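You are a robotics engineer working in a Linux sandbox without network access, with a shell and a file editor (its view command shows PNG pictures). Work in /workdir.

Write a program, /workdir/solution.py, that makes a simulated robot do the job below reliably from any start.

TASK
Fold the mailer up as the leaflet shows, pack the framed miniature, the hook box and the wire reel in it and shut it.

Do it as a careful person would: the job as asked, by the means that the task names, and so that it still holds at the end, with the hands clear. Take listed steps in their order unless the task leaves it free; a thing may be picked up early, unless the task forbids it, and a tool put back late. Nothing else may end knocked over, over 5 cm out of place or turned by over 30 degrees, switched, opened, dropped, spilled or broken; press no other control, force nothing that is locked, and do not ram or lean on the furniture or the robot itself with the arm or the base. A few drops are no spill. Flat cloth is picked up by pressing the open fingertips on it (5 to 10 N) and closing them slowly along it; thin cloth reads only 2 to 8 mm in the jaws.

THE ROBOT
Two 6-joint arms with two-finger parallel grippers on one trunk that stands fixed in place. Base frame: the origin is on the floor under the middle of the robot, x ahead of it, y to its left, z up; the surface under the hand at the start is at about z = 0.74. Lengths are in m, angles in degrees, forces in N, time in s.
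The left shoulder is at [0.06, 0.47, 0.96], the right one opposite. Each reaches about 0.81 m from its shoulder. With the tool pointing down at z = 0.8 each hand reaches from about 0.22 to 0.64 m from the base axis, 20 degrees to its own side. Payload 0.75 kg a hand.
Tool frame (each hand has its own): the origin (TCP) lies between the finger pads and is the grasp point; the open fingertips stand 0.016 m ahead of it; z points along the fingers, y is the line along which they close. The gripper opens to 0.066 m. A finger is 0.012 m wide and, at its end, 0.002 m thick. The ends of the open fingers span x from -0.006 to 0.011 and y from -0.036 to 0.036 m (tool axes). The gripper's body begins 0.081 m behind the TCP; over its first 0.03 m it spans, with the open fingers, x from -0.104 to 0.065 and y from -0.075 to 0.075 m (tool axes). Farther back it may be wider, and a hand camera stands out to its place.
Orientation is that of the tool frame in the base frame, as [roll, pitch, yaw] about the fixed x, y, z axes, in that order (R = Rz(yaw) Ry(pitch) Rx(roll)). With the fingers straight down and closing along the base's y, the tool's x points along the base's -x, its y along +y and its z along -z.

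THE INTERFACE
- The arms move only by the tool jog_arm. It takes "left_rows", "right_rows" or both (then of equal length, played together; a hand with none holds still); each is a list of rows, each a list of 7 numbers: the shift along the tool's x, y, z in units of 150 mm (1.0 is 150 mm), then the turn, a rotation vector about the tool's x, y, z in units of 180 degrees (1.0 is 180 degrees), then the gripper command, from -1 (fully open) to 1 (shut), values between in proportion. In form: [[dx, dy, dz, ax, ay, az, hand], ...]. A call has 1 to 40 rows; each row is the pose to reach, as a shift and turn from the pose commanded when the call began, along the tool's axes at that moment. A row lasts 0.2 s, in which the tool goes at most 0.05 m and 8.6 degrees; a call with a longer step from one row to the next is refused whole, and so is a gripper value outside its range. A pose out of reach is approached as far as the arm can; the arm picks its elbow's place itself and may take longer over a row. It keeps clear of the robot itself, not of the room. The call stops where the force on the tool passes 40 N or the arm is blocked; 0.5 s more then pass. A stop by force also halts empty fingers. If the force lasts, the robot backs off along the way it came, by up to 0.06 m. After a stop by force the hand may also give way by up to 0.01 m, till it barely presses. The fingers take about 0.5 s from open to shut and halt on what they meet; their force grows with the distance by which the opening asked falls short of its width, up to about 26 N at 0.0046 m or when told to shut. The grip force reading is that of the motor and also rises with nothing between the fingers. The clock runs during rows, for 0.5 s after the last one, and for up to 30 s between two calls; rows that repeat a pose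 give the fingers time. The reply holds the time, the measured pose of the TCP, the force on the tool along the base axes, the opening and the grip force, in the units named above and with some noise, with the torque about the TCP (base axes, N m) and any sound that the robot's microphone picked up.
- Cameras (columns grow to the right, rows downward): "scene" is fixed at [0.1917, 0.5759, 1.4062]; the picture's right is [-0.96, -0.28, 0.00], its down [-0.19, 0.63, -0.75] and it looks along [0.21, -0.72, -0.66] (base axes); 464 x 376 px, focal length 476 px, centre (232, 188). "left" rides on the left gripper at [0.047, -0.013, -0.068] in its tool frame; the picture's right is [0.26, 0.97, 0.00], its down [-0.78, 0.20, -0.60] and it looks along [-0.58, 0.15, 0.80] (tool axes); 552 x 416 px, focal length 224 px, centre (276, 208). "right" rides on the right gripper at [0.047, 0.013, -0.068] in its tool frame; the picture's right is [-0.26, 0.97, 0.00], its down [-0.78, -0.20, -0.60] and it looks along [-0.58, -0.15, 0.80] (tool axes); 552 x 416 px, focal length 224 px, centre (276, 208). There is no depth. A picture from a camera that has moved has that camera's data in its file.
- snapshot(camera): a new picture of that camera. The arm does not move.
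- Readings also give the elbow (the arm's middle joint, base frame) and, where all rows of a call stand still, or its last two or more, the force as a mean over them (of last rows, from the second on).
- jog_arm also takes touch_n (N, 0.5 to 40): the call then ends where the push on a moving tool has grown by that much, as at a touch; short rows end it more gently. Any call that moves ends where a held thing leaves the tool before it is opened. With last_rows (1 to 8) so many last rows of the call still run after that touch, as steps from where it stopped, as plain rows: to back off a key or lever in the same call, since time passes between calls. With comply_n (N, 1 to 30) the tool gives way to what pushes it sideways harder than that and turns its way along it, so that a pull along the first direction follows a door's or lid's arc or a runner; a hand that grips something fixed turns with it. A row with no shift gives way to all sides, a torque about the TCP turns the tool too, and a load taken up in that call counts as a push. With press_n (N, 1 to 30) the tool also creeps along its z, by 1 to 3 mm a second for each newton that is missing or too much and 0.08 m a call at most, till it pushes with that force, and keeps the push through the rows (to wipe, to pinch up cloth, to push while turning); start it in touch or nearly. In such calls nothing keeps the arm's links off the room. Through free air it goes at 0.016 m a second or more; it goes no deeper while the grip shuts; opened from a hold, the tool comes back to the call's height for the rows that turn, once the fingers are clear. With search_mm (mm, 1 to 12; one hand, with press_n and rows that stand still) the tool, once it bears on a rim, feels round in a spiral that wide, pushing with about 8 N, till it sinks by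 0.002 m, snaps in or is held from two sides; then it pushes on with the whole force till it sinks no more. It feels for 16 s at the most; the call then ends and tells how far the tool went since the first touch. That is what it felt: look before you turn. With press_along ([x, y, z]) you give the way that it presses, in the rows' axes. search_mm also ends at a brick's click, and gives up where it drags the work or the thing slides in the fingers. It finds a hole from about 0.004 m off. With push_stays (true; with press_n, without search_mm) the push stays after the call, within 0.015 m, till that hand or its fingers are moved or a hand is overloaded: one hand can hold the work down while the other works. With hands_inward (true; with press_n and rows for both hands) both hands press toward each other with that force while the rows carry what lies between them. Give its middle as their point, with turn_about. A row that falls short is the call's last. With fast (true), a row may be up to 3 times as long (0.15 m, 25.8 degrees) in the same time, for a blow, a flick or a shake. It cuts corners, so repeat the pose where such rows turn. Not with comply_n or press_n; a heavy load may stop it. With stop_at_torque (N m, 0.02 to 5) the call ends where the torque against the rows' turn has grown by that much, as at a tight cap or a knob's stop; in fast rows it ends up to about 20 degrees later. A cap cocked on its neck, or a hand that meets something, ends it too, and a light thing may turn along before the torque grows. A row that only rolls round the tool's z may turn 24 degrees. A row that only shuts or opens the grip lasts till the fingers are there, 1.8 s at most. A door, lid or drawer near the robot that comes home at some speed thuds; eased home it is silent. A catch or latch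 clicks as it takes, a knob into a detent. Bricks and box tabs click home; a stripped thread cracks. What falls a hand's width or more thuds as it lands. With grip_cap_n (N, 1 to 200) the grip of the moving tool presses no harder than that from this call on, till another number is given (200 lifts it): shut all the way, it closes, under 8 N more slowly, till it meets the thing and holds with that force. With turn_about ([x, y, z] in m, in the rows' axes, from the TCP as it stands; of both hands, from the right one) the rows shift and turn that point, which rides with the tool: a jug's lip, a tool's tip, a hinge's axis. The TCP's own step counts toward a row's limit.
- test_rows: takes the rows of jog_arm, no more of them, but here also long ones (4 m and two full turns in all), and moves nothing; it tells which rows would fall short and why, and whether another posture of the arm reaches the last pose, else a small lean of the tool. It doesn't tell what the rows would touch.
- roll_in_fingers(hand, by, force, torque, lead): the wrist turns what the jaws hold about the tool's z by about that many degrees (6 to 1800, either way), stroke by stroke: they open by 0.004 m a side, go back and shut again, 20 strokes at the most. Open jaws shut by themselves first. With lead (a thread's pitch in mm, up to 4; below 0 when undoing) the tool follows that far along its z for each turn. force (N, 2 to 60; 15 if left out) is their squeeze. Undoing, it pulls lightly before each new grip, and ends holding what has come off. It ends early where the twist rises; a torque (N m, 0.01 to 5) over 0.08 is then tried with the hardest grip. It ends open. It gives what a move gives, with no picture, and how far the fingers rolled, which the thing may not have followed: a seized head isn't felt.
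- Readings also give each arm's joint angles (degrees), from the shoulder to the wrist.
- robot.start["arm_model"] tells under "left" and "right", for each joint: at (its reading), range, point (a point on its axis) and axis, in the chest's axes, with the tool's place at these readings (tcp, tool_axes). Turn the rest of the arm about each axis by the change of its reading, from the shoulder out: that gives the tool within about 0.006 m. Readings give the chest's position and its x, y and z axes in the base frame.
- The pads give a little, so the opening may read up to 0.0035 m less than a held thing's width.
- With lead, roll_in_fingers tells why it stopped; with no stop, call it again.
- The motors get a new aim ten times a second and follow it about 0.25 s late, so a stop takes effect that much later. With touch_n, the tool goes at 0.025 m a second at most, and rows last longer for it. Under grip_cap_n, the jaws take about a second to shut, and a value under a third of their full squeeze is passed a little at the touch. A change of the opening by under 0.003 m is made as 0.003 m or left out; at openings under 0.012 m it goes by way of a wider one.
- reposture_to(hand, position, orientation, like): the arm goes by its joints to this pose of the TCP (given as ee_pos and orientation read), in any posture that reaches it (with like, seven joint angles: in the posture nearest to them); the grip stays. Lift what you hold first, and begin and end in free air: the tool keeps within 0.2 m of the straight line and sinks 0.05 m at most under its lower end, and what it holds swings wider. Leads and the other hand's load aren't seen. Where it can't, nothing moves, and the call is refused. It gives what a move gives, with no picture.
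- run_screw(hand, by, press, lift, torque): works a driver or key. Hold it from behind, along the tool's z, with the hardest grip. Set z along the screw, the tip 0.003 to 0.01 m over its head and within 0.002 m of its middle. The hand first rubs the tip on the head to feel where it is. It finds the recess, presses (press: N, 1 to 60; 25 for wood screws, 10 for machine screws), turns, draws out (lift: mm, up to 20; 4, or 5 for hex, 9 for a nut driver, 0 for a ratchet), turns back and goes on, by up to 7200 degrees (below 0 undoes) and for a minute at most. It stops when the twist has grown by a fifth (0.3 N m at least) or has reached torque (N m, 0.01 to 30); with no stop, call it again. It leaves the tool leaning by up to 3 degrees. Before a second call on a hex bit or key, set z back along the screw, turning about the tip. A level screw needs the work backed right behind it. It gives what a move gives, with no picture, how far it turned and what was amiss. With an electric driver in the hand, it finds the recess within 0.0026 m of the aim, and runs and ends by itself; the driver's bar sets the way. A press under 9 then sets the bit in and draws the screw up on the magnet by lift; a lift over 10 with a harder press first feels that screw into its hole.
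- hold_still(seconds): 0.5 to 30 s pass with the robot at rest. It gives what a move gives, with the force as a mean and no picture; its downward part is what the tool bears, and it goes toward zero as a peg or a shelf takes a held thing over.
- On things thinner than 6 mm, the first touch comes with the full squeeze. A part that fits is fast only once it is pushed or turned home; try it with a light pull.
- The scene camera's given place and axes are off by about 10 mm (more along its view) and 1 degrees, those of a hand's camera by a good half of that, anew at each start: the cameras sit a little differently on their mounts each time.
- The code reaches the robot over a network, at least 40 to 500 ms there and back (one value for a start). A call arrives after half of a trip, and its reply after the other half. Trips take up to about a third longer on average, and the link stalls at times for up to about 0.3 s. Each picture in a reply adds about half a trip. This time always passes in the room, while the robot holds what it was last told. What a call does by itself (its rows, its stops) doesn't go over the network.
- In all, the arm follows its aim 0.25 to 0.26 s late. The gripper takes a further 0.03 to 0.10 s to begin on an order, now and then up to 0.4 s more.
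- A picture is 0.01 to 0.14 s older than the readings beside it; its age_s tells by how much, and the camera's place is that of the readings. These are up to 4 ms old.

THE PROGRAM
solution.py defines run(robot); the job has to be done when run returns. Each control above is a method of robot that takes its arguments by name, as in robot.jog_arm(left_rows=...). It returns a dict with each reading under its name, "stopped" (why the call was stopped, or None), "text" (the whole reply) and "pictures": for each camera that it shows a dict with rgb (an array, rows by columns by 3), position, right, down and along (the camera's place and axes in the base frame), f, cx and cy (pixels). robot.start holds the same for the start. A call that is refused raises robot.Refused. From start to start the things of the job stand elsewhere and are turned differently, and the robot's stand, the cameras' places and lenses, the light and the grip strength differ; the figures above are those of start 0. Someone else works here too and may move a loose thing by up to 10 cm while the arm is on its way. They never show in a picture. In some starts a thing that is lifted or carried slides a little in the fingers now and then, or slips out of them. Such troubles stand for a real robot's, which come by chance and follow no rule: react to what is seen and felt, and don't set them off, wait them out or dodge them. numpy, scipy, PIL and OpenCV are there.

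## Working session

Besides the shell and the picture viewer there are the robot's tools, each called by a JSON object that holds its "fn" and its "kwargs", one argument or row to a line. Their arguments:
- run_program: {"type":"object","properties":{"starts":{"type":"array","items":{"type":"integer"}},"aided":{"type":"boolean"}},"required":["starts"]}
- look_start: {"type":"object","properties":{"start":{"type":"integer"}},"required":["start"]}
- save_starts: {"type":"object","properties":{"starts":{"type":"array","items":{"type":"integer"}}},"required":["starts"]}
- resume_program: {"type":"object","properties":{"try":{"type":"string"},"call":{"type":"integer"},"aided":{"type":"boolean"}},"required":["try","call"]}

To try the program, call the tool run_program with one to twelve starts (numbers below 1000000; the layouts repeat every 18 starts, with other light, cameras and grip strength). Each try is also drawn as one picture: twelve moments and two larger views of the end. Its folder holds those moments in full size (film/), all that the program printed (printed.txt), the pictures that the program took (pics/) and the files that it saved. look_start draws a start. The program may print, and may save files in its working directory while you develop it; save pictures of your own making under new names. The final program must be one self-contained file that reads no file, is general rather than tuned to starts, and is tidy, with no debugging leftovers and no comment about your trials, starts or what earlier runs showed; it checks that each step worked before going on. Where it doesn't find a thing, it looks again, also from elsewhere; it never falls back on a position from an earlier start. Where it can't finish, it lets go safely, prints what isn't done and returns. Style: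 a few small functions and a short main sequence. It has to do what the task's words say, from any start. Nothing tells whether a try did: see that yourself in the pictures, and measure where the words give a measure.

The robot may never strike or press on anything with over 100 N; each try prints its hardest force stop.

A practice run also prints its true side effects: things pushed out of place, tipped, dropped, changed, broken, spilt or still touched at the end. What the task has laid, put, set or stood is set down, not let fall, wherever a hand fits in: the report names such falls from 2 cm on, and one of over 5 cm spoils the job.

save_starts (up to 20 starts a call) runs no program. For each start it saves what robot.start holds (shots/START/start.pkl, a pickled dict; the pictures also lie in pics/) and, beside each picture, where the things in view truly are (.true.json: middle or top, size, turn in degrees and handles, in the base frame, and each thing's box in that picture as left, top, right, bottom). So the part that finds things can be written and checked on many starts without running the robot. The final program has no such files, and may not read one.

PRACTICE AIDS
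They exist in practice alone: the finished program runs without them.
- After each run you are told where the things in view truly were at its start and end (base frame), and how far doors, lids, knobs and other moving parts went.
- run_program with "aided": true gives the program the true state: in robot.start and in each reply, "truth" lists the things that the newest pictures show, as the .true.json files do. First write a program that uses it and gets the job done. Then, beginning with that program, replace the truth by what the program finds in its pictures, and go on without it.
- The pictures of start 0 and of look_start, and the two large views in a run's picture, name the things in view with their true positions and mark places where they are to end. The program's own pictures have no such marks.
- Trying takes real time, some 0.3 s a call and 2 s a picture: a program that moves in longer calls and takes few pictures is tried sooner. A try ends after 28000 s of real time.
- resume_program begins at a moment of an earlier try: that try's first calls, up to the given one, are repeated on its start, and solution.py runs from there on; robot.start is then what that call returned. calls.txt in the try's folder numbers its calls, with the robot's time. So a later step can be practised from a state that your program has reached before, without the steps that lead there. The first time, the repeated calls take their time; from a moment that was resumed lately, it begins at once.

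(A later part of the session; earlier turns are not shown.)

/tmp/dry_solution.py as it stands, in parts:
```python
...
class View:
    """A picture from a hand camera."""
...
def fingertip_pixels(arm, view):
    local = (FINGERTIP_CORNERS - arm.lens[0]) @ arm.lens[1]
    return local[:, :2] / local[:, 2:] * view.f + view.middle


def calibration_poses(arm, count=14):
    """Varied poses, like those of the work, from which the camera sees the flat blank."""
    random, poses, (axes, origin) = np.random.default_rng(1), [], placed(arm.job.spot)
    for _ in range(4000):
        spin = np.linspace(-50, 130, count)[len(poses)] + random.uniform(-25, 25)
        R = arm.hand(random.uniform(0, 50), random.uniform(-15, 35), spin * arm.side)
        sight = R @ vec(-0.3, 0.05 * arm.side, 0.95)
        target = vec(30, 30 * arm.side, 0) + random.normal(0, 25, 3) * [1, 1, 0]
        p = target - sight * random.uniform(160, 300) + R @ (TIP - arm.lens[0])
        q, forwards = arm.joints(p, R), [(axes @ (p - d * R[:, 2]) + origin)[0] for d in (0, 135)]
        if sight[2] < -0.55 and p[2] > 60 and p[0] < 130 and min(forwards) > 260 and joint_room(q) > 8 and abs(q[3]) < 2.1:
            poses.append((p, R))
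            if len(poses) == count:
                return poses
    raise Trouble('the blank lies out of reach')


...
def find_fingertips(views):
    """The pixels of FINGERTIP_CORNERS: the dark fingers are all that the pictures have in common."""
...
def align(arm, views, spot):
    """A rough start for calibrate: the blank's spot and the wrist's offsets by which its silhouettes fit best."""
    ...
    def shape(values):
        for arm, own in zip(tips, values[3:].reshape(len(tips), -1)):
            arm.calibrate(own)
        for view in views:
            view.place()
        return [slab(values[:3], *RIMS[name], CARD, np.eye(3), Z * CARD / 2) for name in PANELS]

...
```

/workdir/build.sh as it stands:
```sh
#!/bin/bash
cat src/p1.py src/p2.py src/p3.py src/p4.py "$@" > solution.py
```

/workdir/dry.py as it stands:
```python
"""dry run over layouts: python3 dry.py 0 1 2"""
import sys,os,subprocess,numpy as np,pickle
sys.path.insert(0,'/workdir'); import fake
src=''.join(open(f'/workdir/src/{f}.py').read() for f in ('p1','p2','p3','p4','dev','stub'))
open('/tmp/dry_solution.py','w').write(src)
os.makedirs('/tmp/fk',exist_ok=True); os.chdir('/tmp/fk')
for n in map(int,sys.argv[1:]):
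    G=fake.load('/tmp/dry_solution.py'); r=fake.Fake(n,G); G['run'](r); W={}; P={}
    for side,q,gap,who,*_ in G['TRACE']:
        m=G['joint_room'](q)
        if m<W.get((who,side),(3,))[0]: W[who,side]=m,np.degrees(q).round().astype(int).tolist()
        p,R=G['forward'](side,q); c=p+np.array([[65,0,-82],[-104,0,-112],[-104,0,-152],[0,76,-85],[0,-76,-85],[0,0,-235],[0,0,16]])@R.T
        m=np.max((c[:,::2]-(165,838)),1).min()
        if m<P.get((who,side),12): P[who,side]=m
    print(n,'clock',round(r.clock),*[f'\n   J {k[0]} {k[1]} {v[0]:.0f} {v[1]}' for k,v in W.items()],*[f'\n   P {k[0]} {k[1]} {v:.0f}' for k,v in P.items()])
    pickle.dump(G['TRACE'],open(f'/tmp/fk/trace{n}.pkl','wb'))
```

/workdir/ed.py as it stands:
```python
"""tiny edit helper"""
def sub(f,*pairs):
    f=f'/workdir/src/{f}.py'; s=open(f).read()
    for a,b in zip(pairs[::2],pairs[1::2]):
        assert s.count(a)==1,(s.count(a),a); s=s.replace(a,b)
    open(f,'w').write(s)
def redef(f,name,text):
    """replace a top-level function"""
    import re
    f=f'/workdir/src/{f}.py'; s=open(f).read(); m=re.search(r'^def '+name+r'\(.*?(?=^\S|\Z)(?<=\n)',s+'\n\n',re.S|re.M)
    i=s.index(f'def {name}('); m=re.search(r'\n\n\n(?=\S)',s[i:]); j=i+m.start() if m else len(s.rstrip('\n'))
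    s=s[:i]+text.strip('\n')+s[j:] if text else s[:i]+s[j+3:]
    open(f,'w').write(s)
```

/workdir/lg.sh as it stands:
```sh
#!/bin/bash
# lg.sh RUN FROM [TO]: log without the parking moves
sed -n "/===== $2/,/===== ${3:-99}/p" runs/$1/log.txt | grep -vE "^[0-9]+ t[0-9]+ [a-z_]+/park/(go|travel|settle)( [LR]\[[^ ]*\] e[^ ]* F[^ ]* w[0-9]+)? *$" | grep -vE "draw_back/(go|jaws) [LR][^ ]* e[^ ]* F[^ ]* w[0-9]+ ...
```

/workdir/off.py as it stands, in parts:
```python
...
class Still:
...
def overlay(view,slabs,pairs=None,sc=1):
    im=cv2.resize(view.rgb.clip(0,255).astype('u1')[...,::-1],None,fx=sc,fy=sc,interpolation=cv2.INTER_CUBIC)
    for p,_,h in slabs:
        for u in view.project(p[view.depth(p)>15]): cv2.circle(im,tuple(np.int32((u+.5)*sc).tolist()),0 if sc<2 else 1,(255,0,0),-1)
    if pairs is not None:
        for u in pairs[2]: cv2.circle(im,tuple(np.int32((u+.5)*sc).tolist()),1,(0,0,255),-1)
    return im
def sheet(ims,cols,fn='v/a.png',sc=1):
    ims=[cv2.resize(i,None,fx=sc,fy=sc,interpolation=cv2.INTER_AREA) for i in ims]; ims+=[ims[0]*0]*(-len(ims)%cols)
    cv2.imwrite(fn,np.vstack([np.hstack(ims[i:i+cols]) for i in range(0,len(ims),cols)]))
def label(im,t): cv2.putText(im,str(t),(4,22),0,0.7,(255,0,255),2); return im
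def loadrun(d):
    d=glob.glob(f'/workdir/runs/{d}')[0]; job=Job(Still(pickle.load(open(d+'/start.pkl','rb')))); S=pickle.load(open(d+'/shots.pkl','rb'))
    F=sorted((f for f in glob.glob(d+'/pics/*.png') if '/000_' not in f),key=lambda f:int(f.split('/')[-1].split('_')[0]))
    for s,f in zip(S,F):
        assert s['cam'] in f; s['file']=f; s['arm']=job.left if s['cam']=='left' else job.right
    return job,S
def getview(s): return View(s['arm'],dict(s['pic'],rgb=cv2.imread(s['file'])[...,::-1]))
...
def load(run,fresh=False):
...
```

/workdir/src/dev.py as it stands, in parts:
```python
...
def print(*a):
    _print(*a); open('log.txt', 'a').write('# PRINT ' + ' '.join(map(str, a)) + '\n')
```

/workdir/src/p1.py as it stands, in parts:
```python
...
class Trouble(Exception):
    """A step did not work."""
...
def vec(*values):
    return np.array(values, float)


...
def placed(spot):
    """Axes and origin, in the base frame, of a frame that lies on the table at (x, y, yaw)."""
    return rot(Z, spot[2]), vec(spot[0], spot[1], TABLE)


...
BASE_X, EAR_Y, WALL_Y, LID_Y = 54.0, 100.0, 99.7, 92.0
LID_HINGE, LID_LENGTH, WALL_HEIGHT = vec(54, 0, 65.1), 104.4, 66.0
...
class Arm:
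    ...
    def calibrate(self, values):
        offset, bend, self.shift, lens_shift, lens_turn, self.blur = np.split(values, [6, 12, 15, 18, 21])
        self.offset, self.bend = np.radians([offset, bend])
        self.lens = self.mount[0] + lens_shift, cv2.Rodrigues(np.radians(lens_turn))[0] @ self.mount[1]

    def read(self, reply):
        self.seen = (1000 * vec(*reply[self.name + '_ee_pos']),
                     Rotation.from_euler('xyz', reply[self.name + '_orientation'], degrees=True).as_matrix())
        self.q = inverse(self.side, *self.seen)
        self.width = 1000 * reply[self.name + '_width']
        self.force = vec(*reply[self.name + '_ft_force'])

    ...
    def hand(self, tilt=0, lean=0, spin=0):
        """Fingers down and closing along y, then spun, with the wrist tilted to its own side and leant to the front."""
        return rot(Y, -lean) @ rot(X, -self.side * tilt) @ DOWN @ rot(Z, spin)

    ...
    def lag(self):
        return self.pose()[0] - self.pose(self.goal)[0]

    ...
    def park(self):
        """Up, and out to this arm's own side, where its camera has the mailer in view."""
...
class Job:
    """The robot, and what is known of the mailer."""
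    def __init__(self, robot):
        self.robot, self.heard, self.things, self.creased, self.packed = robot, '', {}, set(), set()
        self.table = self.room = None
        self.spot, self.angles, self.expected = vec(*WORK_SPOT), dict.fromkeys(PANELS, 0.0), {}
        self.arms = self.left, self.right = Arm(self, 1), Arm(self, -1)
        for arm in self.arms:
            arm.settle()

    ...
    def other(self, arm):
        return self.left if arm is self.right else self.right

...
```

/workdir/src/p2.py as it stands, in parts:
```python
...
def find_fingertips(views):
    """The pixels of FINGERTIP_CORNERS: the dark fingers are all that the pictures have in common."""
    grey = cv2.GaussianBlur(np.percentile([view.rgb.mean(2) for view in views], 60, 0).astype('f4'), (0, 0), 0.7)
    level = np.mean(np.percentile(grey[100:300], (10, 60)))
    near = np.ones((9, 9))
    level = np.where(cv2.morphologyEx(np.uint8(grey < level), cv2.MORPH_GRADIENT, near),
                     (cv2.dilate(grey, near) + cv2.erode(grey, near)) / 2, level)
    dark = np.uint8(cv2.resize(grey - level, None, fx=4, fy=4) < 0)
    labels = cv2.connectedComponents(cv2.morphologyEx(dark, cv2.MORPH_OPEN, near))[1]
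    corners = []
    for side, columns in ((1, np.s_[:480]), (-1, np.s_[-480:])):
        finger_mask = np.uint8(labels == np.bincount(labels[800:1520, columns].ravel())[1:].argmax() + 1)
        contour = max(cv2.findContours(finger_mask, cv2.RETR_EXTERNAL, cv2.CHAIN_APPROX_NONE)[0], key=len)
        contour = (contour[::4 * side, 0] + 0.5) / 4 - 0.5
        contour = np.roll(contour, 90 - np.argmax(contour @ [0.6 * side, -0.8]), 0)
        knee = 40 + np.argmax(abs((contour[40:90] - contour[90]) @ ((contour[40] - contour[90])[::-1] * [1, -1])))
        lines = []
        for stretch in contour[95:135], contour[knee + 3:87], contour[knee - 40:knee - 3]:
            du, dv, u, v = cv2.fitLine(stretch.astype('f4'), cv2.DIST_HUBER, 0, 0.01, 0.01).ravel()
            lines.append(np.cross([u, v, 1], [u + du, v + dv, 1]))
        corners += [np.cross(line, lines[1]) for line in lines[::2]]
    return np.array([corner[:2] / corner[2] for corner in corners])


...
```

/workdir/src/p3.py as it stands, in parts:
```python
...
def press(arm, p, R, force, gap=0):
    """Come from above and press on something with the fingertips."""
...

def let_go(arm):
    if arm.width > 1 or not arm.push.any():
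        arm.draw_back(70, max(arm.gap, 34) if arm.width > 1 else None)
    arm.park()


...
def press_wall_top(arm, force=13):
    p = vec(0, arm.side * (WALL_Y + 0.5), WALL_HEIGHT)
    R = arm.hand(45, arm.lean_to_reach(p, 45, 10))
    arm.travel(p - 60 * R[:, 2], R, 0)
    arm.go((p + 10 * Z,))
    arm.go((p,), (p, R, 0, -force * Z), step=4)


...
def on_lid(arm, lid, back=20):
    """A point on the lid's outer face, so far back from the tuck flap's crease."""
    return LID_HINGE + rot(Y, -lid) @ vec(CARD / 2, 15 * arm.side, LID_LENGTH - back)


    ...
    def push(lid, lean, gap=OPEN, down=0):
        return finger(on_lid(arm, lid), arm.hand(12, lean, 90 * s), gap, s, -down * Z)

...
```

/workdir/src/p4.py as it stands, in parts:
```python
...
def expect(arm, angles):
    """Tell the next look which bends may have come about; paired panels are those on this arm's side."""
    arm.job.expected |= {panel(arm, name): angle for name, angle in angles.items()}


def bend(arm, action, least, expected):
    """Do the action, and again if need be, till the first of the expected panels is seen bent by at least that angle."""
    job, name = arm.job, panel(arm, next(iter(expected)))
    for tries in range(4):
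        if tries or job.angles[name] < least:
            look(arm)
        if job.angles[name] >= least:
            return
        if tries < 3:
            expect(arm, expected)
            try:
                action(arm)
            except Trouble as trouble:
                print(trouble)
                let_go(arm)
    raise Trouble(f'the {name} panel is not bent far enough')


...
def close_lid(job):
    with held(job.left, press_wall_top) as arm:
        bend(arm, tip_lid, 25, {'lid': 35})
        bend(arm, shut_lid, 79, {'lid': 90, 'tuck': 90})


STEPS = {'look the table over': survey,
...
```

View /workdir/v/a.png

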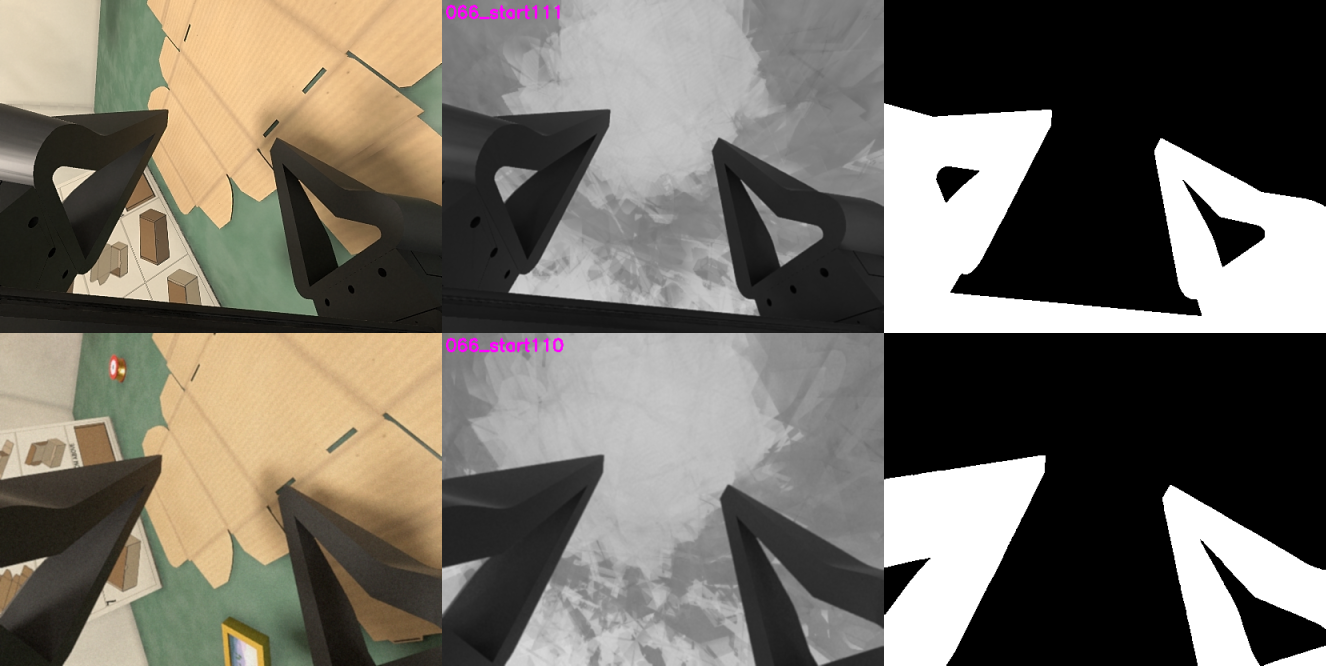

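```bash
cd /workdir && for r in runs/06[456]_*; do echo -n "${r:5} "; sed -n '/===== 10/,$p' $r/log.txt | grep -E "press_wall_top/go|tip_lid/wait|shut_lid/wait|look err" | head -8 | sed -E 's/^[0-9]+ t[0-9]+ [a-z_/]*//; s/ w[0-9]+.*//; s/# look err (\[[^]]*\]).*/\1/' | sed -n '1p;3p;5p;8p' | tr '\n' '|'; echo; done; python3 - <<'E'
import pickle,glob
fs=[]
for f in glob.glob('/workdir/shots/*/start.pkl')+glob.glob('/workdir/runs/06[456]*/start.pkl'):
    s=pickle.load(open(f,'rb')); fs+=[(round(s['pictures'][c]['f']),f.split('/')[-2],c[0]) for c in ('left','right')]
fs.sort(); print(len(fs),fs[:14],fs[-10:])
E
```

```text
064_start11 [ 0.5 -0.5 -0.2]| L[0,99,67] e[0,-1,1] F[1,1,19]| L[1,100,67] e[0,-1,1] F[1,0,18]| L[1,100,67] e[0,-1,1] F[-1,0,18]|
064_start13 [ 0.3  0.3 -0.2]| L[-2,101,65] e[-2,1,-1] F[2,-1,18]| L[-1,102,65] e[-2,2,-1] F[1,0,17]| L[-1,102,65] e[-2,2,-1] F[1,1,17]|
064_start14 [ 0.4 -1.9 -0.3]| L[1,100,67] e[1,0,1] F[3,-3,15]| L[1,99,67] e[0,0,1] F[2,-1,17]| L[1,99,67] e[-1,0,1] F[1,0,18]|
064_start15 [-0.   0.2 -0.3]| L[1,99,68] e[1,-1,2] F[2,-1,16]| L[-1,101,68] e[0,0,2] F[1,-1,16]| L[0,101,68] e[-1,0,2] F[0,0,16]|
064_start17 [-1.5 -0.4  0. ]| L[1,100,67] e[1,0,1] F[3,-1,16]| L[0,100,67] e[0,-1,1] F[3,-1,18]| L[0,100,67] e[-1,0,1] F[0,0,18]|
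064_start2 [ 1.3 -0.5 -0.4]| L[0,100,67] e[0,-1,1] F[3,-2,14]| L[1,99,67] e[-1,0,1] F[2,-2,16]| L[2,100,67] e[-1,0,1] F[0,0,16]|
064_start3 [ 0.1 -1.5  0.5]| L[0,99,68] e[0,-1,2] F[1,-1,18]| L[0,100,68] e[0,0,2] F[1,0,19]| L[0,100,68] e[0,0,2] F[0,0,18]|
064_start36 
064_start4 
064_start45 [ 0.7 -0.8 -0.6]| L[1,100,68] e[1,-1,2] F[1,-2,15]| L[2,100,68] e[1,-1,2] F[2,0,17]| L[2,100,68] e[1,-1,2] F[1,-1,17]|
064_start6 [-0.3 -0.8  0.1]| L[1,101,66] e[1,1,0] F[2,-1,16]| L[0,100,66] e[0,1,0] F[3,-1,18]| L[1,99,66] e[0,1,0] F[0,-1,18]|
064_start8 
065_start108 [ 1.7 -0.  -0. ]| L[0,101,67] e[0,1,1] F[1,-1,16]| L[1,99,67] e[0,0,1] F[0,0,17]| L[1,100,67] e[-1,1,1] F[0,0,16]|
065_start109 [ 0.8 -0.7 -0.8]| L[1,100,67] e[1,0,1] F[3,-2,14]| L[0,99,67] e[0,1,1] F[1,-1,16]| L[1,99,66] e[0,0,0] F[1,0,15]|
065_start113 [ 0.6 -0.6 -0.8]| L[0,100,68] e[0,0,2] F[3,-3,16]| L[0,98,68] e[-1,-1,2] F[1,-1,17]| L[0,98,67] e[-2,-1,1] F[1,0,18]|
065_start115 [ 0.4 -0.9 -0.1]| L[1,100,67] e[1,-1,1] F[2,0,18]| L[0,99,67] e[0,0,1] F[-1,1,18]| L[0,98,67] e[0,-1,1] F[0,0,19]|
065_start117 [ 0.4 -1.2 -0.1]| L[0,98,68] e[0,-2,2] F[1,-2,18]| L[0,98,67] e[0,-1,1] F[1,-2,16]| L[0,98,67] e[-1,-1,1] F[0,-1,18]|
065_start118 [ 1.1  0.  -0.4]| L[0,101,67] e[0,1,1] F[4,-3,15]| L[0,100,66] e[-1,0,0] F[1,-2,15]| L[1,101,67] e[-1,1,1] F[0,1,16]|
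065_start120 [ 2.2 -1.2  0.4]| L[-1,100,68] e[-1,0,2] F[1,0,19]| L[-1,99,68] e[-2,0,2] F[0,0,18]| L[-1,99,68] e[-2,-1,2] F[0,1,19]|
065_start122 
065_start124 [ 0.8 -1.3  0.1]| L[1,100,67] e[1,0,1] F[3,-2,17]| L[1,99,67] e[1,1,1] F[2,-2,17]| L[1,99,67] e[0,1,1] F[0,-1,16]|
065_start36 [ 0.9 -0.5  0.3]| L[-1,100,67] e[-1,-1,1] F[1,-1,16]| L[-1,100,67] e[-1,0,1] F[1,0,16]| L[-1,101,67] e[-1,0,1] F[1,0,17]|
065_start4 [-0.  -0.1 -0.8]| L[1,99,68] e[1,-1,2] F[4,-3,16]| L[0,99,68] e[0,-1,2] F[2,-3,16]| L[0,99,68] e[0,0,2] F[1,0,18]|
065_start8 [ 0.1 -1.2  0.2]| L[0,100,68] e[0,0,1] F[1,1,17]| L[-1,100,67] e[-1,1,1] F[2,-1,17]| L[-1,100,68] e[-1,1,2] F[0,0,17]|
066_start110 [ 0.8 -1.2  0.3]| L[0,101,66] e[0,1,0] F[2,-2,14]| L[1,100,66] e[0,1,0] F[1,-2,17]| L[1,100,66] e[-1,1,0] F[1,-1,17]|
066_start111 
066_start114 [-0.3  0.4  0.6]| L[0,101,67] e[0,1,1] F[2,1,16]| L[0,103,65] e[-1,3,-1] F[0,1,15]| L[0,103,65] e[-1,3,-1] F[0,1,16]|
066_start119 [-0.1 -0.2  0.1]| L[1,101,67] e[1,1,1] F[2,-2,17]| L[1,100,67] e[1,0,1] F[2,0,18]| L[1,101,67] e[0,1,1] F[1,0,18]|
066_start121 [-0.2 -0.1  0.5]| L[0,101,67] e[0,1,1] F[1,0,18]| L[0,100,67] e[0,1,1] F[1,0,18]| L[0,101,67] e[-1,1,1] F[0,0,18]|
066_start122 [-0.2 -1.  -0.5]| L[2,101,67] e[2,1,1] F[3,-2,15]| L[1,100,67] e[1,0,1] F[2,-2,16]| L[2,100,66] e[0,1,0] F[2,-1,17]|
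066_start123 [-0.3  1.2  0.3]| L[0,102,65] e[0,1,-1] F[2,-3,12]| L[-2,102,65] e[-1,1,-1] F[0,0,14]| L[-12,112,43] e[-13,11,-23] F[1,0,0]|
066_start125 [-0.9 -0.8  0.4]| L[0,100,67] e[0,-1,1] F[2,-1,19]| L[1,99,67] e[0,0,1] F[1,-1,19]| L[1,99,67] e[0,-1,1] F[0,-1,19]|
066_start134 [ 0.8 -1.7 -0.2]| L[2,101,68] e[2,1,2] F[4,-2,16]| L[1,100,68] e[1,1,2] F[2,-1,18]| L[2,100,68] e[1,1,2] F[2,1,18]|
066_start142 [ 0.6 -0.7  0.3]| L[1,100,67] e[1,0,1] F[3,-1,17]| L[2,100,67] e[1,0,1] F[3,1,18]| L[2,100,67] e[0,0,1] F[0,0,16]|
066_start36 [ 0.2 -0.2  0.1]| L[0,101,67] e[0,1,1] F[2,-2,16]| L[0,101,67] e[0,1,1] F[1,-1,16]| L[1,101,67] e[-1,1,1] F[0,-1,17]|
066_start4 [ 0.3 -0.6 -0.9]| L[0,100,67] e[0,-1,1] F[3,-2,17]| L[-1,100,68] e[-1,0,2] F[2,-2,17]| L[-1,100,68] e[-2,1,2] F[1,0,17]|
188 [(224, '0', 'l'), (224, '0', 'r'), (224, '064_start11', 'l'), (224, '064_start11', 'r'), (224, '064_start13', 'l'), (224, '064_start13', 'r'), (224, '064_start14', 'l'), (224, '064_start14', 'r'), (224, '064_start15', 'l'), (224, '064_start15', 'r'), (224, '064_start17', 'l'), (224, '064_start17', 'r'), (224, '064_start2', 'l'), (224, '064_start2', 'r')] [(224, '57', 'l'), (224, '57', 'r'), (224, '6', 'l'), (224, '6', 'r'), (224, '7', 'l'), (224, '7', 'r'), (224, '8', 'l'), (224, '8', 'r'), (224, '9', 'l'), (224, '9', 'r')]
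```

```bash
cd /workdir && W=200 ./lg.sh 066_start114 2 3 | grep -v "more_views" | head -64; grep -B12 -A12 "TIPPED" runs/066_start121/log.txt | cut -c1-150
```

```text
# ===== 2 fold the back ears
# look err [0.9 1.8 0.1] 
118 press/go R[-2,-28,13] e[0,-3,-2] F[1,-2,2] w0 
119 press/go R[-1,-26,3] e[1,-1,0] F[-1,1,20] w0 
# look err [0.3 1.3 0.9] 
123 lift_flap/go L[75,123,10] e[-4,1,-4] F[-3,0,2] w66 
124 lift_flap/go L[77,120,6] e[-2,4,0] F[-13,12,11] w66 
125 lift_flap/go L[77,119,6] e[-2,4,0] F[-2,0,17] w66 
126 lift_flap/go L[77,115,6] e[-2,0,0] F[-4,9,2] w66 
127 lift_flap/go L[80,113,11] e[2,-2,5] F[-6,9,-1] w66 Lbe=5 M[-1,-2,0,1,0]
128 lift_flap/go L[65,73,34] e[-14,-31,-3] F[-7,3,-1] w66 Lbe=3
129 lift_flap/wait R[-1,-27,3] e[2,-3,0] F[-1,0,22] w0 
130 lift_flap/go L[76,131,18] e[-1,3,-3] F[-4,1,2] w66 
131 fold_back_ear/go L[78,118,19] e[1,6,-2] F[-8,3,5] w66 
132 over_bend/go L[78,53,19] e[0,0,-2] F[-10,4,3] w30 
133 over_bend/wait L[80,52,20] e[1,-1,-2] F[-7,2,1] w30 R[-1,-27,3] e[2,-3,0] F[-1,-1,22] w0 
134 over_bend/go L[79,85,48] e[2,2,-1] F[11,-3,-3] w61 
# look err [-1.6  1.1  0.6] 
140 lift_flap/go L[79,122,12] e[0,0,-2] F[1,0,2] w66 
141 lift_flap/go L[79,120,6] e[0,5,0] F[-5,8,10] w66 
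142 lift_flap/go L[79,120,6] e[0,5,0] F[-5,2,16] w66 
143 lift_flap/go L[78,115,6] e[0,0,0] F[6,-2,3] w66 !stopped in row 3 (right hand): the force on the tool passed its limit at 40 N (the readings are from after the stop); the commanded pose is now the
144 recover/go R[0,-24,3] e[2,-2,1] F[2,-2,24] w0 
# PRINT the left arm was stopped: stopped in row 3 (right hand): the force on the tool passed its limit at 40 N (the readings are from after the stop); the commanded pose is now the measured one
# look err [-1.3  0.8  0.4] 
153 lift_flap/go L[76,124,9] e[-3,2,-5] F[-2,1,2] w66 
154 lift_flap/go L[76,122,6] e[-3,7,0] F[-13,10,14] w66 
155 lift_flap/go L[76,122,6] e[-2,7,0] F[-6,1,20] w66 
156 lift_flap/go L[76,116,6] e[-3,0,0] F[-4,9,2] w66 M[-1,-1,0,1,0]
157 lift_flap/go L[79,114,11] e[0,-1,5] F[0,0,0] w66 !stopped in row 4 (right hand): the force on the tool passed its limit at 40 N (the readings are from after the stop); the commanded pose is now th
158 recover/go R[-1,-23,4] e[1,-2,1] F[0,-2,23] w0 
# PRINT the left arm was stopped: stopped in row 4 (right hand): the force on the tool passed its limit at 40 N (the readings are from after the stop); the commanded pose is now the measured one
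# look err [-1.3  0.8  0.1] 
# PRINT 2 TROUBLE the left back ear panel is not bent far enough
# look err [-0.   0.9  0.4] 
177 press/go R[-2,-28,11] e[0,-3,-4] F[1,0,3] w0 
178 press/go R[-2,-27,3] e[0,-2,0] F[-1,1,21] w0 M[-1,1,0,1,0]
# look err [-1.6  0.7 -0. ] 
182 lift_flap/go L[78,123,11] e[-1,1,-3] F[0,0,1] w66 
183 lift_flap/go L[79,122,7] e[0,7,0] F[-11,10,10] w66 
184 lift_flap/go L[79,122,6] e[0,7,0] F[-3,0,16] w66 
185 lift_flap/go L[78,116,7] e[-1,0,0] F[3,7,1] w66 
186 lift_flap/go L[81,114,9] e[2,-1,3] F[2,7,-2] w66 Lbe=8 M[1,-1,0,1,0]
187 lift_flap/go L[69,83,34] e[-10,-21,-3] F[-4,2,-2] w66 Lbe=66
188 lift_flap/wait R[0,-28,3] e[1,-2,0] F[-1,-1,21] w0 Lbe=68
189 lift_flap/go L[77,130,20] e[1,2,-1] F[2,1,2] w66 Lbe=36
190 fold_back_ear/go L[76,112,20] e[0,0,-1] F[-9,1,1] w66 
191 over_bend/go L[81,56,22] e[3,3,1] F[-9,3,3] w30 Lbe=155
192 over_bend/wait L[82,55,22] e[3,2,0] F[-6,3,2] w30 R[0,-28,3] e[1,-2,0] F[0,-1,22] w0 
193 over_bend/go L[78,86,48] e[1,3,-1] F[10,-2,-2] w62 Lbe=92
# look err [-0.8  0.3  0.2] 
# look err [-1.4 -0.5  0.3] 
203 press/go L[-2,24,14] e[0,-1,-1] F[0,0,1] w0 
204 press/go L[-3,24,3] e[-1,-1,0] F[3,-1,18] w0 
# look err [-1.   0.7  0.7] 
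208 lift_flap/go R[81,-123,12] e[1,-1,-1] F[-2,2,3] w66 
209 lift_flap/go R[81,-123,4] e[1,-8,-1] F[-2,-19,18] w66 
210 lift_flap/go R[81,-123,4] e[1,-8,-1] F[-1,-6,21] w66 
211 lift_flap/go R[82,-117,6] e[2,-1,1] F[0,-10,1] w66 M[-1,1,0,1,0]
212 lift_flap/go R[82,-115,7] e[2,1,2] F[2,-13,0] w66 
213 lift_flap/go R[78,-100,34] e[-2,4,-2] F[0,-1,-3] w66 Rbe=9
214 lift_flap/wait L[-3,26,3] e[-2,2,0] F[2,0,21] w0 
215 lift_flap/go R[80,-128,19] e[0,-1,-2] F[1,4,-3] w66 
216 fold_back_ear/go R[80,-115,18] e[0,-3,-2] F[-1,-4,2] w66 
213 t452 start_front_wall/steer_back_wall/go R[32,-101,92] e[-2,-1,-2] F[-5,-5,-1] w2 front=32 back=29 M[-16,1,0,31,33]
214 t455 start_front_wall/draw_back/go L[-98,22,7] e[-3,-3,4] F[-2,1,-2] w0 M[-14,0,0,31,32]
215 t458 start_front_wall/draw_back/go L[-101,54,108] e[0,1,-1] F[3,-5,-2] w0 
216 t459 start_front_wall/park/go L[-100,55,129] e[1,2,-1] F[-1,-1,-3] w0 
217 t464 start_front_wall/park/travel L[-55,200,177] e[0,0,2] F[3,-3,0] w66 M[-12,1,0,31,32]
218 t468 start_front_wall/steer_back_wall/go R[69,-102,34] e[0,-2,-1] F[-7,-6,1] w2 M[-3,1,-1,3,1]
219 t469 let_go/draw_back/go R[69,-101,34] e[1,-2,-1] F[-6,-5,0] w2 
220 t470 let_go/draw_back/jaws R[69,-101,35] e[0,-1,-1] F[-4,-2,2] w34 M[6,1,0,29,30]
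221 t473 let_go/draw_back/go R[86,-100,104] e[0,-1,0] F[-8,-6,-1] w34 
222 t475 let_go/park/go R[86,-101,131] e[1,-1,1] F[-1,-1,-2] w34 
223 t478 let_go/park/travel R[-55,-201,176] e[0,-1,1] F[4,3,0] w66 
225 t479 look/more_views/snap 
# PRINT TIPPED
226 t482 hold_base/press/travel R[-11,-164,125] e[-1,1,0] F[-3,-3,0] w0 
227 t484 hold_base/press/go R[-11,-163,15] e[-1,2,0] F[1,1,2] w0 M[-1,1,0,11,10]
228 t487 hold_base/press/go R[-15,-166,1] e[-5,-1,-2] F[1,0,18] w0 M[-3,1,0,2,0]
229 t490 let_go/park/go R[-11,-164,130] e[-1,1,0] F[0,-1,-3] w0 
230 t492 let_go/park/travel R[-54,-200,176] e[1,0,1] F[5,2,-1] w66 
232 t494 look/more_views/snap 
# look err [ 0.3 -0.1 -0.1] 
234 t496 look/more_views/snap 
# look err [ 0.2 -0.3 -0.3] 
235 t500 hold_base/press/travel L[-24,45,125] e[-2,0,0] F[-2,5,1] w0 
236 t502 hold_base/press/go L[-24,44,14] e[-2,-1,-1] F[-2,4,2] w0 
237 t504 hold_base/press/go L[-24,43,5] e[-2,-2,2] F[2,-5,18] w0 
```

```bash
cd /workdir && export OMP_NUM_THREADS=1 && cat > v/e12.py <<'E'
exec(open('/workdir/off.py').read())
M=[]
for f in glob.glob('/workdir/shots/*/start.pkl')+glob.glob('/workdir/runs/06[456]*/start.pkl'):
    s=pickle.load(open(f,'rb')); job=Job(Still(s))
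    for arm in job.arms[:1]:
        v=View(arm,s['pictures'][arm.name]); px=fingertip_pixels(arm,v)
        M.append((f.split('/')[-2],arm.mount[0],np.degrees(np.arccos(arm.mount[1][2,2])),px[0],px[2]))
M.sort(key=lambda m:m[1][2])
for m in M[:6]+M[6:-4:10]+M[-4:]: print(*m)
A=np.array([np.r_[m[1],m[2],m[3],m[4]] for m in M]); print(A.min(0),A.max(0))
E
python3 v/e12.py; grep -h "shut_lid/go" runs/06[56]*/log.txt | grep "w66" | grep -E "R\[-[67][0-9],-?[0-9]+,[678][0-9]\]" | sed -E 's/.*(e\[[^ ]*\] F\[[^ ]*\]).*/\1/' | tr '\n' ' '
```

```text
31 [ 46.9 -13.1 -67.7] 36.58469950127693 [200.6 146.2] [356.2 183.9]
32 [ 47.7 -12.1 -67.7] 36.69988925074258 [197.5 146.7] [353.  184.4]
066_start114 [ 47.  -12.4 -67.7] 36.59611434364576 [198.4 145.6] [354.3 183.7]
24 [ 47.  -12.3 -67.7] 36.6884952118291 [197.8 145.2] [353.8 183.3]
51 [ 46.8 -12.5 -67.7] 36.50040860583107 [198.3 145.7] [354.3 183.7]
30 [ 46.9 -12.8 -67.7] 36.66713263352822 [198.4 145.5] [354.4 183.2]
57 [ 47.1 -13.2 -67.7] 36.67809182989838 [200.4 146.3] [355.9 183.9]
11 [ 48.3 -12.9 -67.6] 36.675387794562724 [199.1 148.9] [353.8 186.3]
066_start122 [ 46.9 -12.7 -67.5] 36.69583500897389 [198.5 145.4] [354.8 183.4]
29 [ 48.1 -12.6 -67.5] 36.729737303232106 [198.2 148.1] [353.4 185.5]
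065_start120 [ 47.3 -11.8 -67.4] 36.559208498046196 [196.1 146.4] [352.5 184.4]
16 [ 47.3 -11.7 -67.4] 36.60753096168566 [196.1 146.4] [352.7 184.1]
44 [ 48.4 -12.3 -67.3] 36.562018175433295 [197.1 149.6] [352.4 186.8]
41 [ 47.6 -11.9 -67.2] 36.608256513580436 [196.7 147.2] [353.  185.1]
066_start134 [ 46.6 -12.8 -67.1] 36.63334161596424 [198.8 145.4] [355.8 183.5]
18 [ 48. -13. -67.] 36.67079519274712 [199.1 148.9] [354.7 186.5]
3 [ 47.4 -13.3 -67. ] 36.621530340486224 [200. 148.] [356.  185.6]
064_start3 [ 47.4 -13.3 -67. ] 36.621530340486224 [200. 148.] [356.  185.6]
066_start111 [ 46.8 -12.1 -65.4] 36.653841350345495 [195.9 147.2] [355.5 185.6]
[ 46.6 -13.6 -67.7  36.5 195.9 144.9 352.  183.1] [ 48.6 -11.7 -65.4  36.8 200.8 149.6 356.5 186.9]
e[2,-1,-1] F[1,2,7] e[2,0,0] F[2,2,8] e[1,0,-1] F[-1,2,6] e[1,0,0] F[1,2,8] e[1,0,0] F[2,3,4] e[2,0,0] F[0,2,8] e[0,0,-1] F[1,1,5] e[1,0,-1] F[1,3,5] e[1,0,-1] F[1,2,4] e[2,1,0] F[2,3,5] e[1,0,1] F[1,1,4] e[1,0,0] F[2,3,9] e[2,1,0] F[1,3,5] e[1,1,1] F[1,2,4] e[2,-1,-2] F[-1,-1,8] e[-3,0,-4] F[-1,2,3] e[-3,0,-5] F[0,0,2] e[-4,-2,-8] F[-3,-2,2] e[6,3,13] F[-1,1,15] e[0,0,-1] F[0,2,5] e[1,1,-2] F[1,2,6] e[2,0,-1] F[0,1,5] e[2,1,0] F[0,1,7] 
```

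```bash
cd /workdir && export OMP_NUM_THREADS=1 && python3 - <<'E'
from ed import *
sub('p2',"""    labels = cv2.connectedComponents(""","""    dark[:, dark.shape[1] // 2] = 0  # the gripper's rail may join the fingers
    labels = cv2.connectedComponents(""")
sub('p3',"p = vec(0, arm.side * (WALL_Y + 0.5), WALL_HEIGHT)","p = vec(0, arm.side * (WALL_Y - 1), WALL_HEIGHT)")
sub('p4',"""        if tries < 3:
            expect(arm, expected)
""","""        if tries < 3:
            check_hold(job.other(arm))
            expect(arm, expected)
""","""        bend(arm, shut_lid, 79, {'lid': 90, 'tuck': 90})
""","""        bend(arm, shut_lid, 79, {'lid': 90, 'tuck': 90})
    feel_lid(job.right)
""")
sub('p3',"""def let_go(arm):""","""def check_hold(arm):
    if arm.push.any() and arm.lag()[2] < -10:
        raise Trouble(f'the {arm.name} hand has lost its hold')


def let_go(arm):""")
open('src/p3.py','a').write('''

def feel_lid(arm):
    """The pictures can't tell a lid that is nearly shut from one that is right down."""
    press(arm, on_lid(arm, 91), arm.hand(15, 15), 4)
    arm.park()
''')
E
tail -22 src/p3.py
```

```text
    def push(lid, lean, gap=OPEN, down=0):
        return finger(on_lid(arm, lid), arm.hand(12, lean, 90 * s), gap, s, -down * Z)

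    def cradle(lid, tuck):
        across = on_lid(arm, lid) - on_lid(arm, lid, 0) - rot(Y, -lid) @ (rot(Y, -tuck) @ vec(CARD / 2, 0, 38) - X * CARD / 2)
        return push(lid, np.degrees(np.arctan2(across[2], across[0])), np.linalg.norm(across))

    p, R, gap, _ = cradle(start, 45)
    arm.travel(p + 60 * Z, R, gap)
    arm.go((p,), step=8)
    arm.go(*[cradle(start, tuck) for tuck in (65, 80, 95, 110, 122)], step=3)
    arm.go(*[cradle(lid, 122 - max(0, lid - 60)) for lid in np.linspace(start, 68, 4)[1:]], step=5)
    arm.go(push(70, 35, 55), push(74, 10), push(80, -10), push(90, -14), push(92, -14, down=3), step=5)
    arm.job.wait(12)
    arm.go(push(85, -14), push(70, -14), step=4)
    arm.park()


def feel_lid(arm):
    """The pictures can't tell a lid that is nearly shut from one that is right down."""
    press(arm, on_lid(arm, 91), arm.hand(15, 15), 4)
    arm.park()
```

{"fn": "save_starts", "kwargs": {
  "starts": [200,201,202,203,204,205,206,207,208,209,210,211,212,213,214,215,216,217,218,219]
}}

```text
shots/200: start.pkl, pics/000_scene.true.json, pics/000_right.true.json, pics/000_left.true.json
shots/201: start.pkl, pics/000_scene.true.json, pics/000_right.true.json, pics/000_left.true.json
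shots/202: start.pkl, pics/000_scene.true.json, pics/000_right.true.json, pics/000_left.true.json
shots/203: start.pkl, pics/000_scene.true.json, pics/000_right.true.json, pics/000_left.true.json
shots/204: start.pkl, pics/000_scene.true.json, pics/000_right.true.json, pics/000_left.true.json
shots/205: start.pkl, pics/000_scene.true.json, pics/000_right.true.json, pics/000_left.true.json
shots/206: start.pkl, pics/000_scene.true.json, pics/000_right.true.json, pics/000_left.true.json
shots/207: start.pkl, pics/000_scene.true.json, pics/000_right.true.json, pics/000_left.true.json
shots/208: start.pkl, pics/000_scene.true.json, pics/000_right.true.json, pics/000_left.true.json
shots/209: start.pkl, pics/000_scene.true.json, pics/000_right.true.json, pics/000_left.true.json
shots/210: start.pkl, pics/000_scene.true.json, pics/000_right.true.json, pics/000_left.true.json
shots/211: start.pkl, pics/000_scene.true.json, pics/000_right.true.json, pics/000_left.true.json
shots/212: start.pkl, pics/000_scene.true.json, pics/000_right.true.json, pics/000_left.true.json
shots/213: start.pkl, pics/000_scene.true.json, pics/000_right.true.json, pics/000_left.true.json
shots/214: start.pkl, pics/000_scene.true.json, pics/000_right.true.json, pics/000_left.true.json
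shots/215: start.pkl, pics/000_scene.true.json, pics/000_right.true.json, pics/000_left.true.json
shots/216: start.pkl, pics/000_scene.true.json, pics/000_right.true.json, pics/000_left.true.json
shots/217: start.pkl, pics/000_scene.true.json, pics/000_right.true.json, pics/000_left.true.json
shots/218: start.pkl, pics/000_scene.true.json, pics/000_right.true.json, pics/000_left.true.json
shots/219: start.pkl, pics/000_scene.true.json, pics/000_right.true.json, pics/000_left.true.json
```

{"fn": "save_starts", "kwargs": {
  "starts": [220,221,222,223,224,225,226,227,228,229,230,231,232,233,234,235,236,237,238,239]
}}

```text
shots/220: start.pkl, pics/000_scene.true.json, pics/000_right.true.json, pics/000_left.true.json
shots/221: start.pkl, pics/000_scene.true.json, pics/000_right.true.json, pics/000_left.true.json
shots/222: start.pkl, pics/000_scene.true.json, pics/000_right.true.json, pics/000_left.true.json
shots/223: start.pkl, pics/000_scene.true.json, pics/000_right.true.json, pics/000_left.true.json
shots/224: start.pkl, pics/000_scene.true.json, pics/000_right.true.json, pics/000_left.true.json
shots/225: start.pkl, pics/000_scene.true.json, pics/000_right.true.json, pics/000_left.true.json
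shots/226: start.pkl, pics/000_scene.true.json, pics/000_right.true.json, pics/000_left.true.json
shots/227: start.pkl, pics/000_scene.true.json, pics/000_right.true.json, pics/000_left.true.json
shots/228: start.pkl, pics/000_scene.true.json, pics/000_right.true.json, pics/000_left.true.json
shots/229: start.pkl, pics/000_scene.true.json, pics/000_right.true.json, pics/000_left.true.json
shots/230: start.pkl, pics/000_scene.true.json, pics/000_right.true.json, pics/000_left.true.json
shots/231: start.pkl, pics/000_scene.true.json, pics/000_right.true.json, pics/000_left.true.json
shots/232: start.pkl, pics/000_scene.true.json, pics/000_right.true.json, pics/000_left.true.json
shots/233: start.pkl, pics/000_scene.true.json, pics/000_right.true.json, pics/000_left.true.json
shots/234: start.pkl, pics/000_scene.true.json, pics/000_right.true.json, pics/000_left.true.json
shots/235: start.pkl, pics/000_scene.true.json, pics/000_right.true.json, pics/000_left.true.json
shots/236: start.pkl, pics/000_scene.true.json, pics/000_right.true.json, pics/000_left.true.json
shots/237: start.pkl, pics/000_scene.true.json, pics/000_right.true.json, pics/000_left.true.json
shots/238: start.pkl, pics/000_scene.true.json, pics/000_right.true.json, pics/000_left.true.json
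shots/239: start.pkl, pics/000_scene.true.json, pics/000_right.true.json, pics/000_left.true.json
```

```bash
cd /workdir && export OMP_NUM_THREADS=1 && cat > v/e12.py <<'E'
exec(open('/workdir/off.py').read())
M=[]
for f in glob.glob('/workdir/shots/*/start.pkl'):
    s=pickle.load(open(f,'rb')); job=Job(Still(s))
    for arm in job.arms:
        v=View(arm,s['pictures'][arm.name]); px=fingertip_pixels(arm,v)
        try: t=find_fingertips([v])
        except Exception as e: t=px+99
        M.append((f.split('/')[-2]+arm.name[0],v,t,t-px,np.linalg.norm(t[0]-t[2])/np.linalg.norm(px[0]-px[2])))
M.sort(key=lambda m:m[4]); print(len(M),np.percentile([m[4] for m in M],(0,2,10,50,90,98,100))*100)
bad=[m for m in M if abs(m[3]).max()>45 or abs(np.linalg.norm(m[2][0]-m[2][1])-19)>8 or abs(np.linalg.norm(m[2][2]-m[2][3])-19)>8]; print([m[0] for m in bad])
good=[m for m in M if m[0] not in [b[0] for b in bad]]
byy=sorted(good,key=lambda m:m[3][:,1].mean()); byx=sorted(good,key=lambda m:m[3][:,0].mean())
ims=[]
for m in good[:2]+good[-2:]+byy[:1]+byy[-1:]+byx[:1]+byx[-1:]+bad[:8]:
    im=overlay(m[1],[])
    for u in m[2]: cv2.circle(im,tuple(np.int32(u).tolist()),3,(0,0,255),-1)
    ims.append(label(im,m[0]))
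sheet(ims,4,sc=.62)
E
python3 v/e12.py
```

```text
196 [  55.8   66.    85.6  100.4  113.9  129.4 1090.9]
['207r', '231r', '27r', '230r', '221r', '24r', '50r', '44r', '42r', '8r', '20r', '224r', '212r', '208l', '234r', '29l', '216l', '10l', '7r', '57r', '223r', '46l', '213r', '24l', '203r', '38r', '31l', '26r', '25l', '3l', '41r', '206l', '36r', '217r', '51r', '43l', '33r', '3r', '204l', '225r', '211l', '202l', '213l', '9l', '44l', '220r', '219l', '53l', '205r', '12l', '227r', '38l', '15r', '17r', '6r', '39r', '215r', '49l', '55r', '18r', '8l', '1l', '17l', '0l', '41l', '239l', '27l']
```

View /workdir/v/a.png

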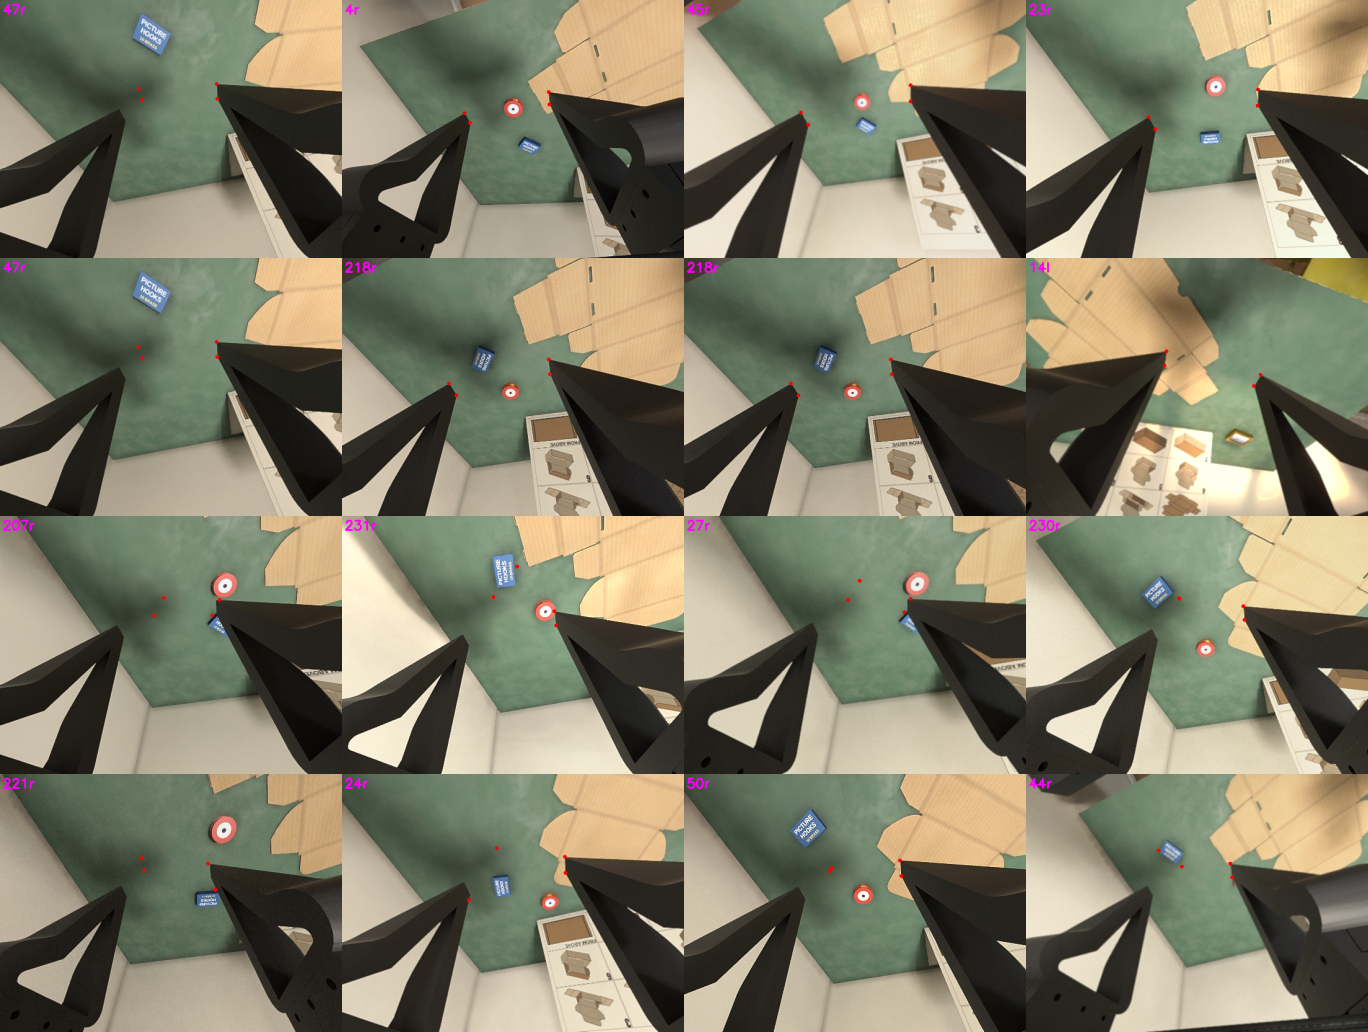

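```bash
cd /workdir && export OMP_NUM_THREADS=1 && python3 - <<'E'
from ed import *
sub('p2',"random, poses, (axes, origin) = np.random.default_rng(1), [], placed(arm.job.spot)","random, poses, (axes, origin) = arm.job.random, [], placed(arm.job.spot)")
sub('p1',"        self.table = self.room = None\n","        self.table, self.room, self.random = None, None, np.random.default_rng(1)\n")
E
cat > v/e13.py <<'E'
exec(open('/workdir/off.py').read())
job,S=loadrun('066_start111'); arm=job.left; own=[getview(s) for s in S if 'survey' in s['who'] and 'overview' not in s['who'] and s['cam']=='left'][:14]
job.spot=S[-1]['belief'][0]; t=find_fingertips(own); print(t)
x,sup=calibrate(own,{arm:t},align(arm,own[::2],job.spot),(20,12,8,5,3)); print(x,sup/14,S[0]['spots']['mailer']); print(fingertip_pixels(arm,own[0])-t)
for r in sorted(glob.glob('runs/066_*')):
    if '111' in r: continue
    job,S=loadrun(r[5:])
    for arm in job.arms:
        own=[getview(s) for s in S if 'survey' in s['who'] and 'overview' not in s['who'] and s['arm'] is arm][:14]; t=find_fingertips(own)
        print(r[14:],(t-fingertip_pixels(arm,own[0])).round().ravel().astype(int),end=' ')
    print()
E
python3 v/e13.py; python3 dry.py 0 15 | cut -c1-150
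```

```text
[[209.9 135.9]
 [208.7 156.4]
 [345.7 171.2]
 [336.7 188.1]]
[ 366.1 -131.6    3.8   -0.3   -0.4   -0.3    3.1   -1.1    0.5    0.     0.     0.    -0.5   -0.    -0.7    0.    -0.     3.6    2.3   -1.3  -18.     0.2   -0.2   -0.5
    0. ] 176.78571428571428 [ 351. -139.    3.    1.    0.]
[[ 0.5  0.1]
 [-0.3  0.2]
 [-0.3  0. ]
 [-0.1  0.1]]
110 [6 2 5 3 5 2 5 1] 110 [10 11  9 10  5 12  5 11] 
114 [ 8 -4  8 -2 20  1 18  1] 114 [ -4  -7  -3  -5  17 -16  16 -11] 
119 [-11   2 -10   3  -9   1  -8   0] 119 [ 0  0  0  0  4 -1  3 -1] 
121 [-4  3 -3  5  6  5  5  6] 121 [-17  -9 -16  -8  -8 -15  -7 -12] 
122 [-4 -4 -3 -3 -1 -3 -1 -3] 122 [ -7 -14  -6 -14  -5 -19  -5 -18] 
123 [10 -9 10 -9  4 -8  4 -8] 123 [ 5  4  4  2 -8  6 -7  4] 
125 [ 3 -2  3 -1  3 -1  3 -1] 125 [  5 -21   5 -19   8 -24   7 -22] 
134 [-13  12 -12  13  -7  12  -7  12] 134 [-10  -3  -9  -1   2  -7   2  -4] 
142 [-14  -6 -12  -5  -5  -2  -5  -1] 142 [  2  -1   1  -2 -11   1 -11   0] 
36 [-19   3 -18   3 -16   4 -15   4] 36 [ -9  -8  -7  -6  11 -16  11 -11] 
4 [ 7  3  7  1 -8  2 -7  0] 4 [  2   0   1  -3 -19   4 -19   1] 
0 clock 1294
   no plan framed miniature [ 483.   92. -121.]
15 clock 1338
```

```bash
cd /workdir && cp -r src src_066b && ./build.sh src/dev.py
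```

```text
(no output)
```

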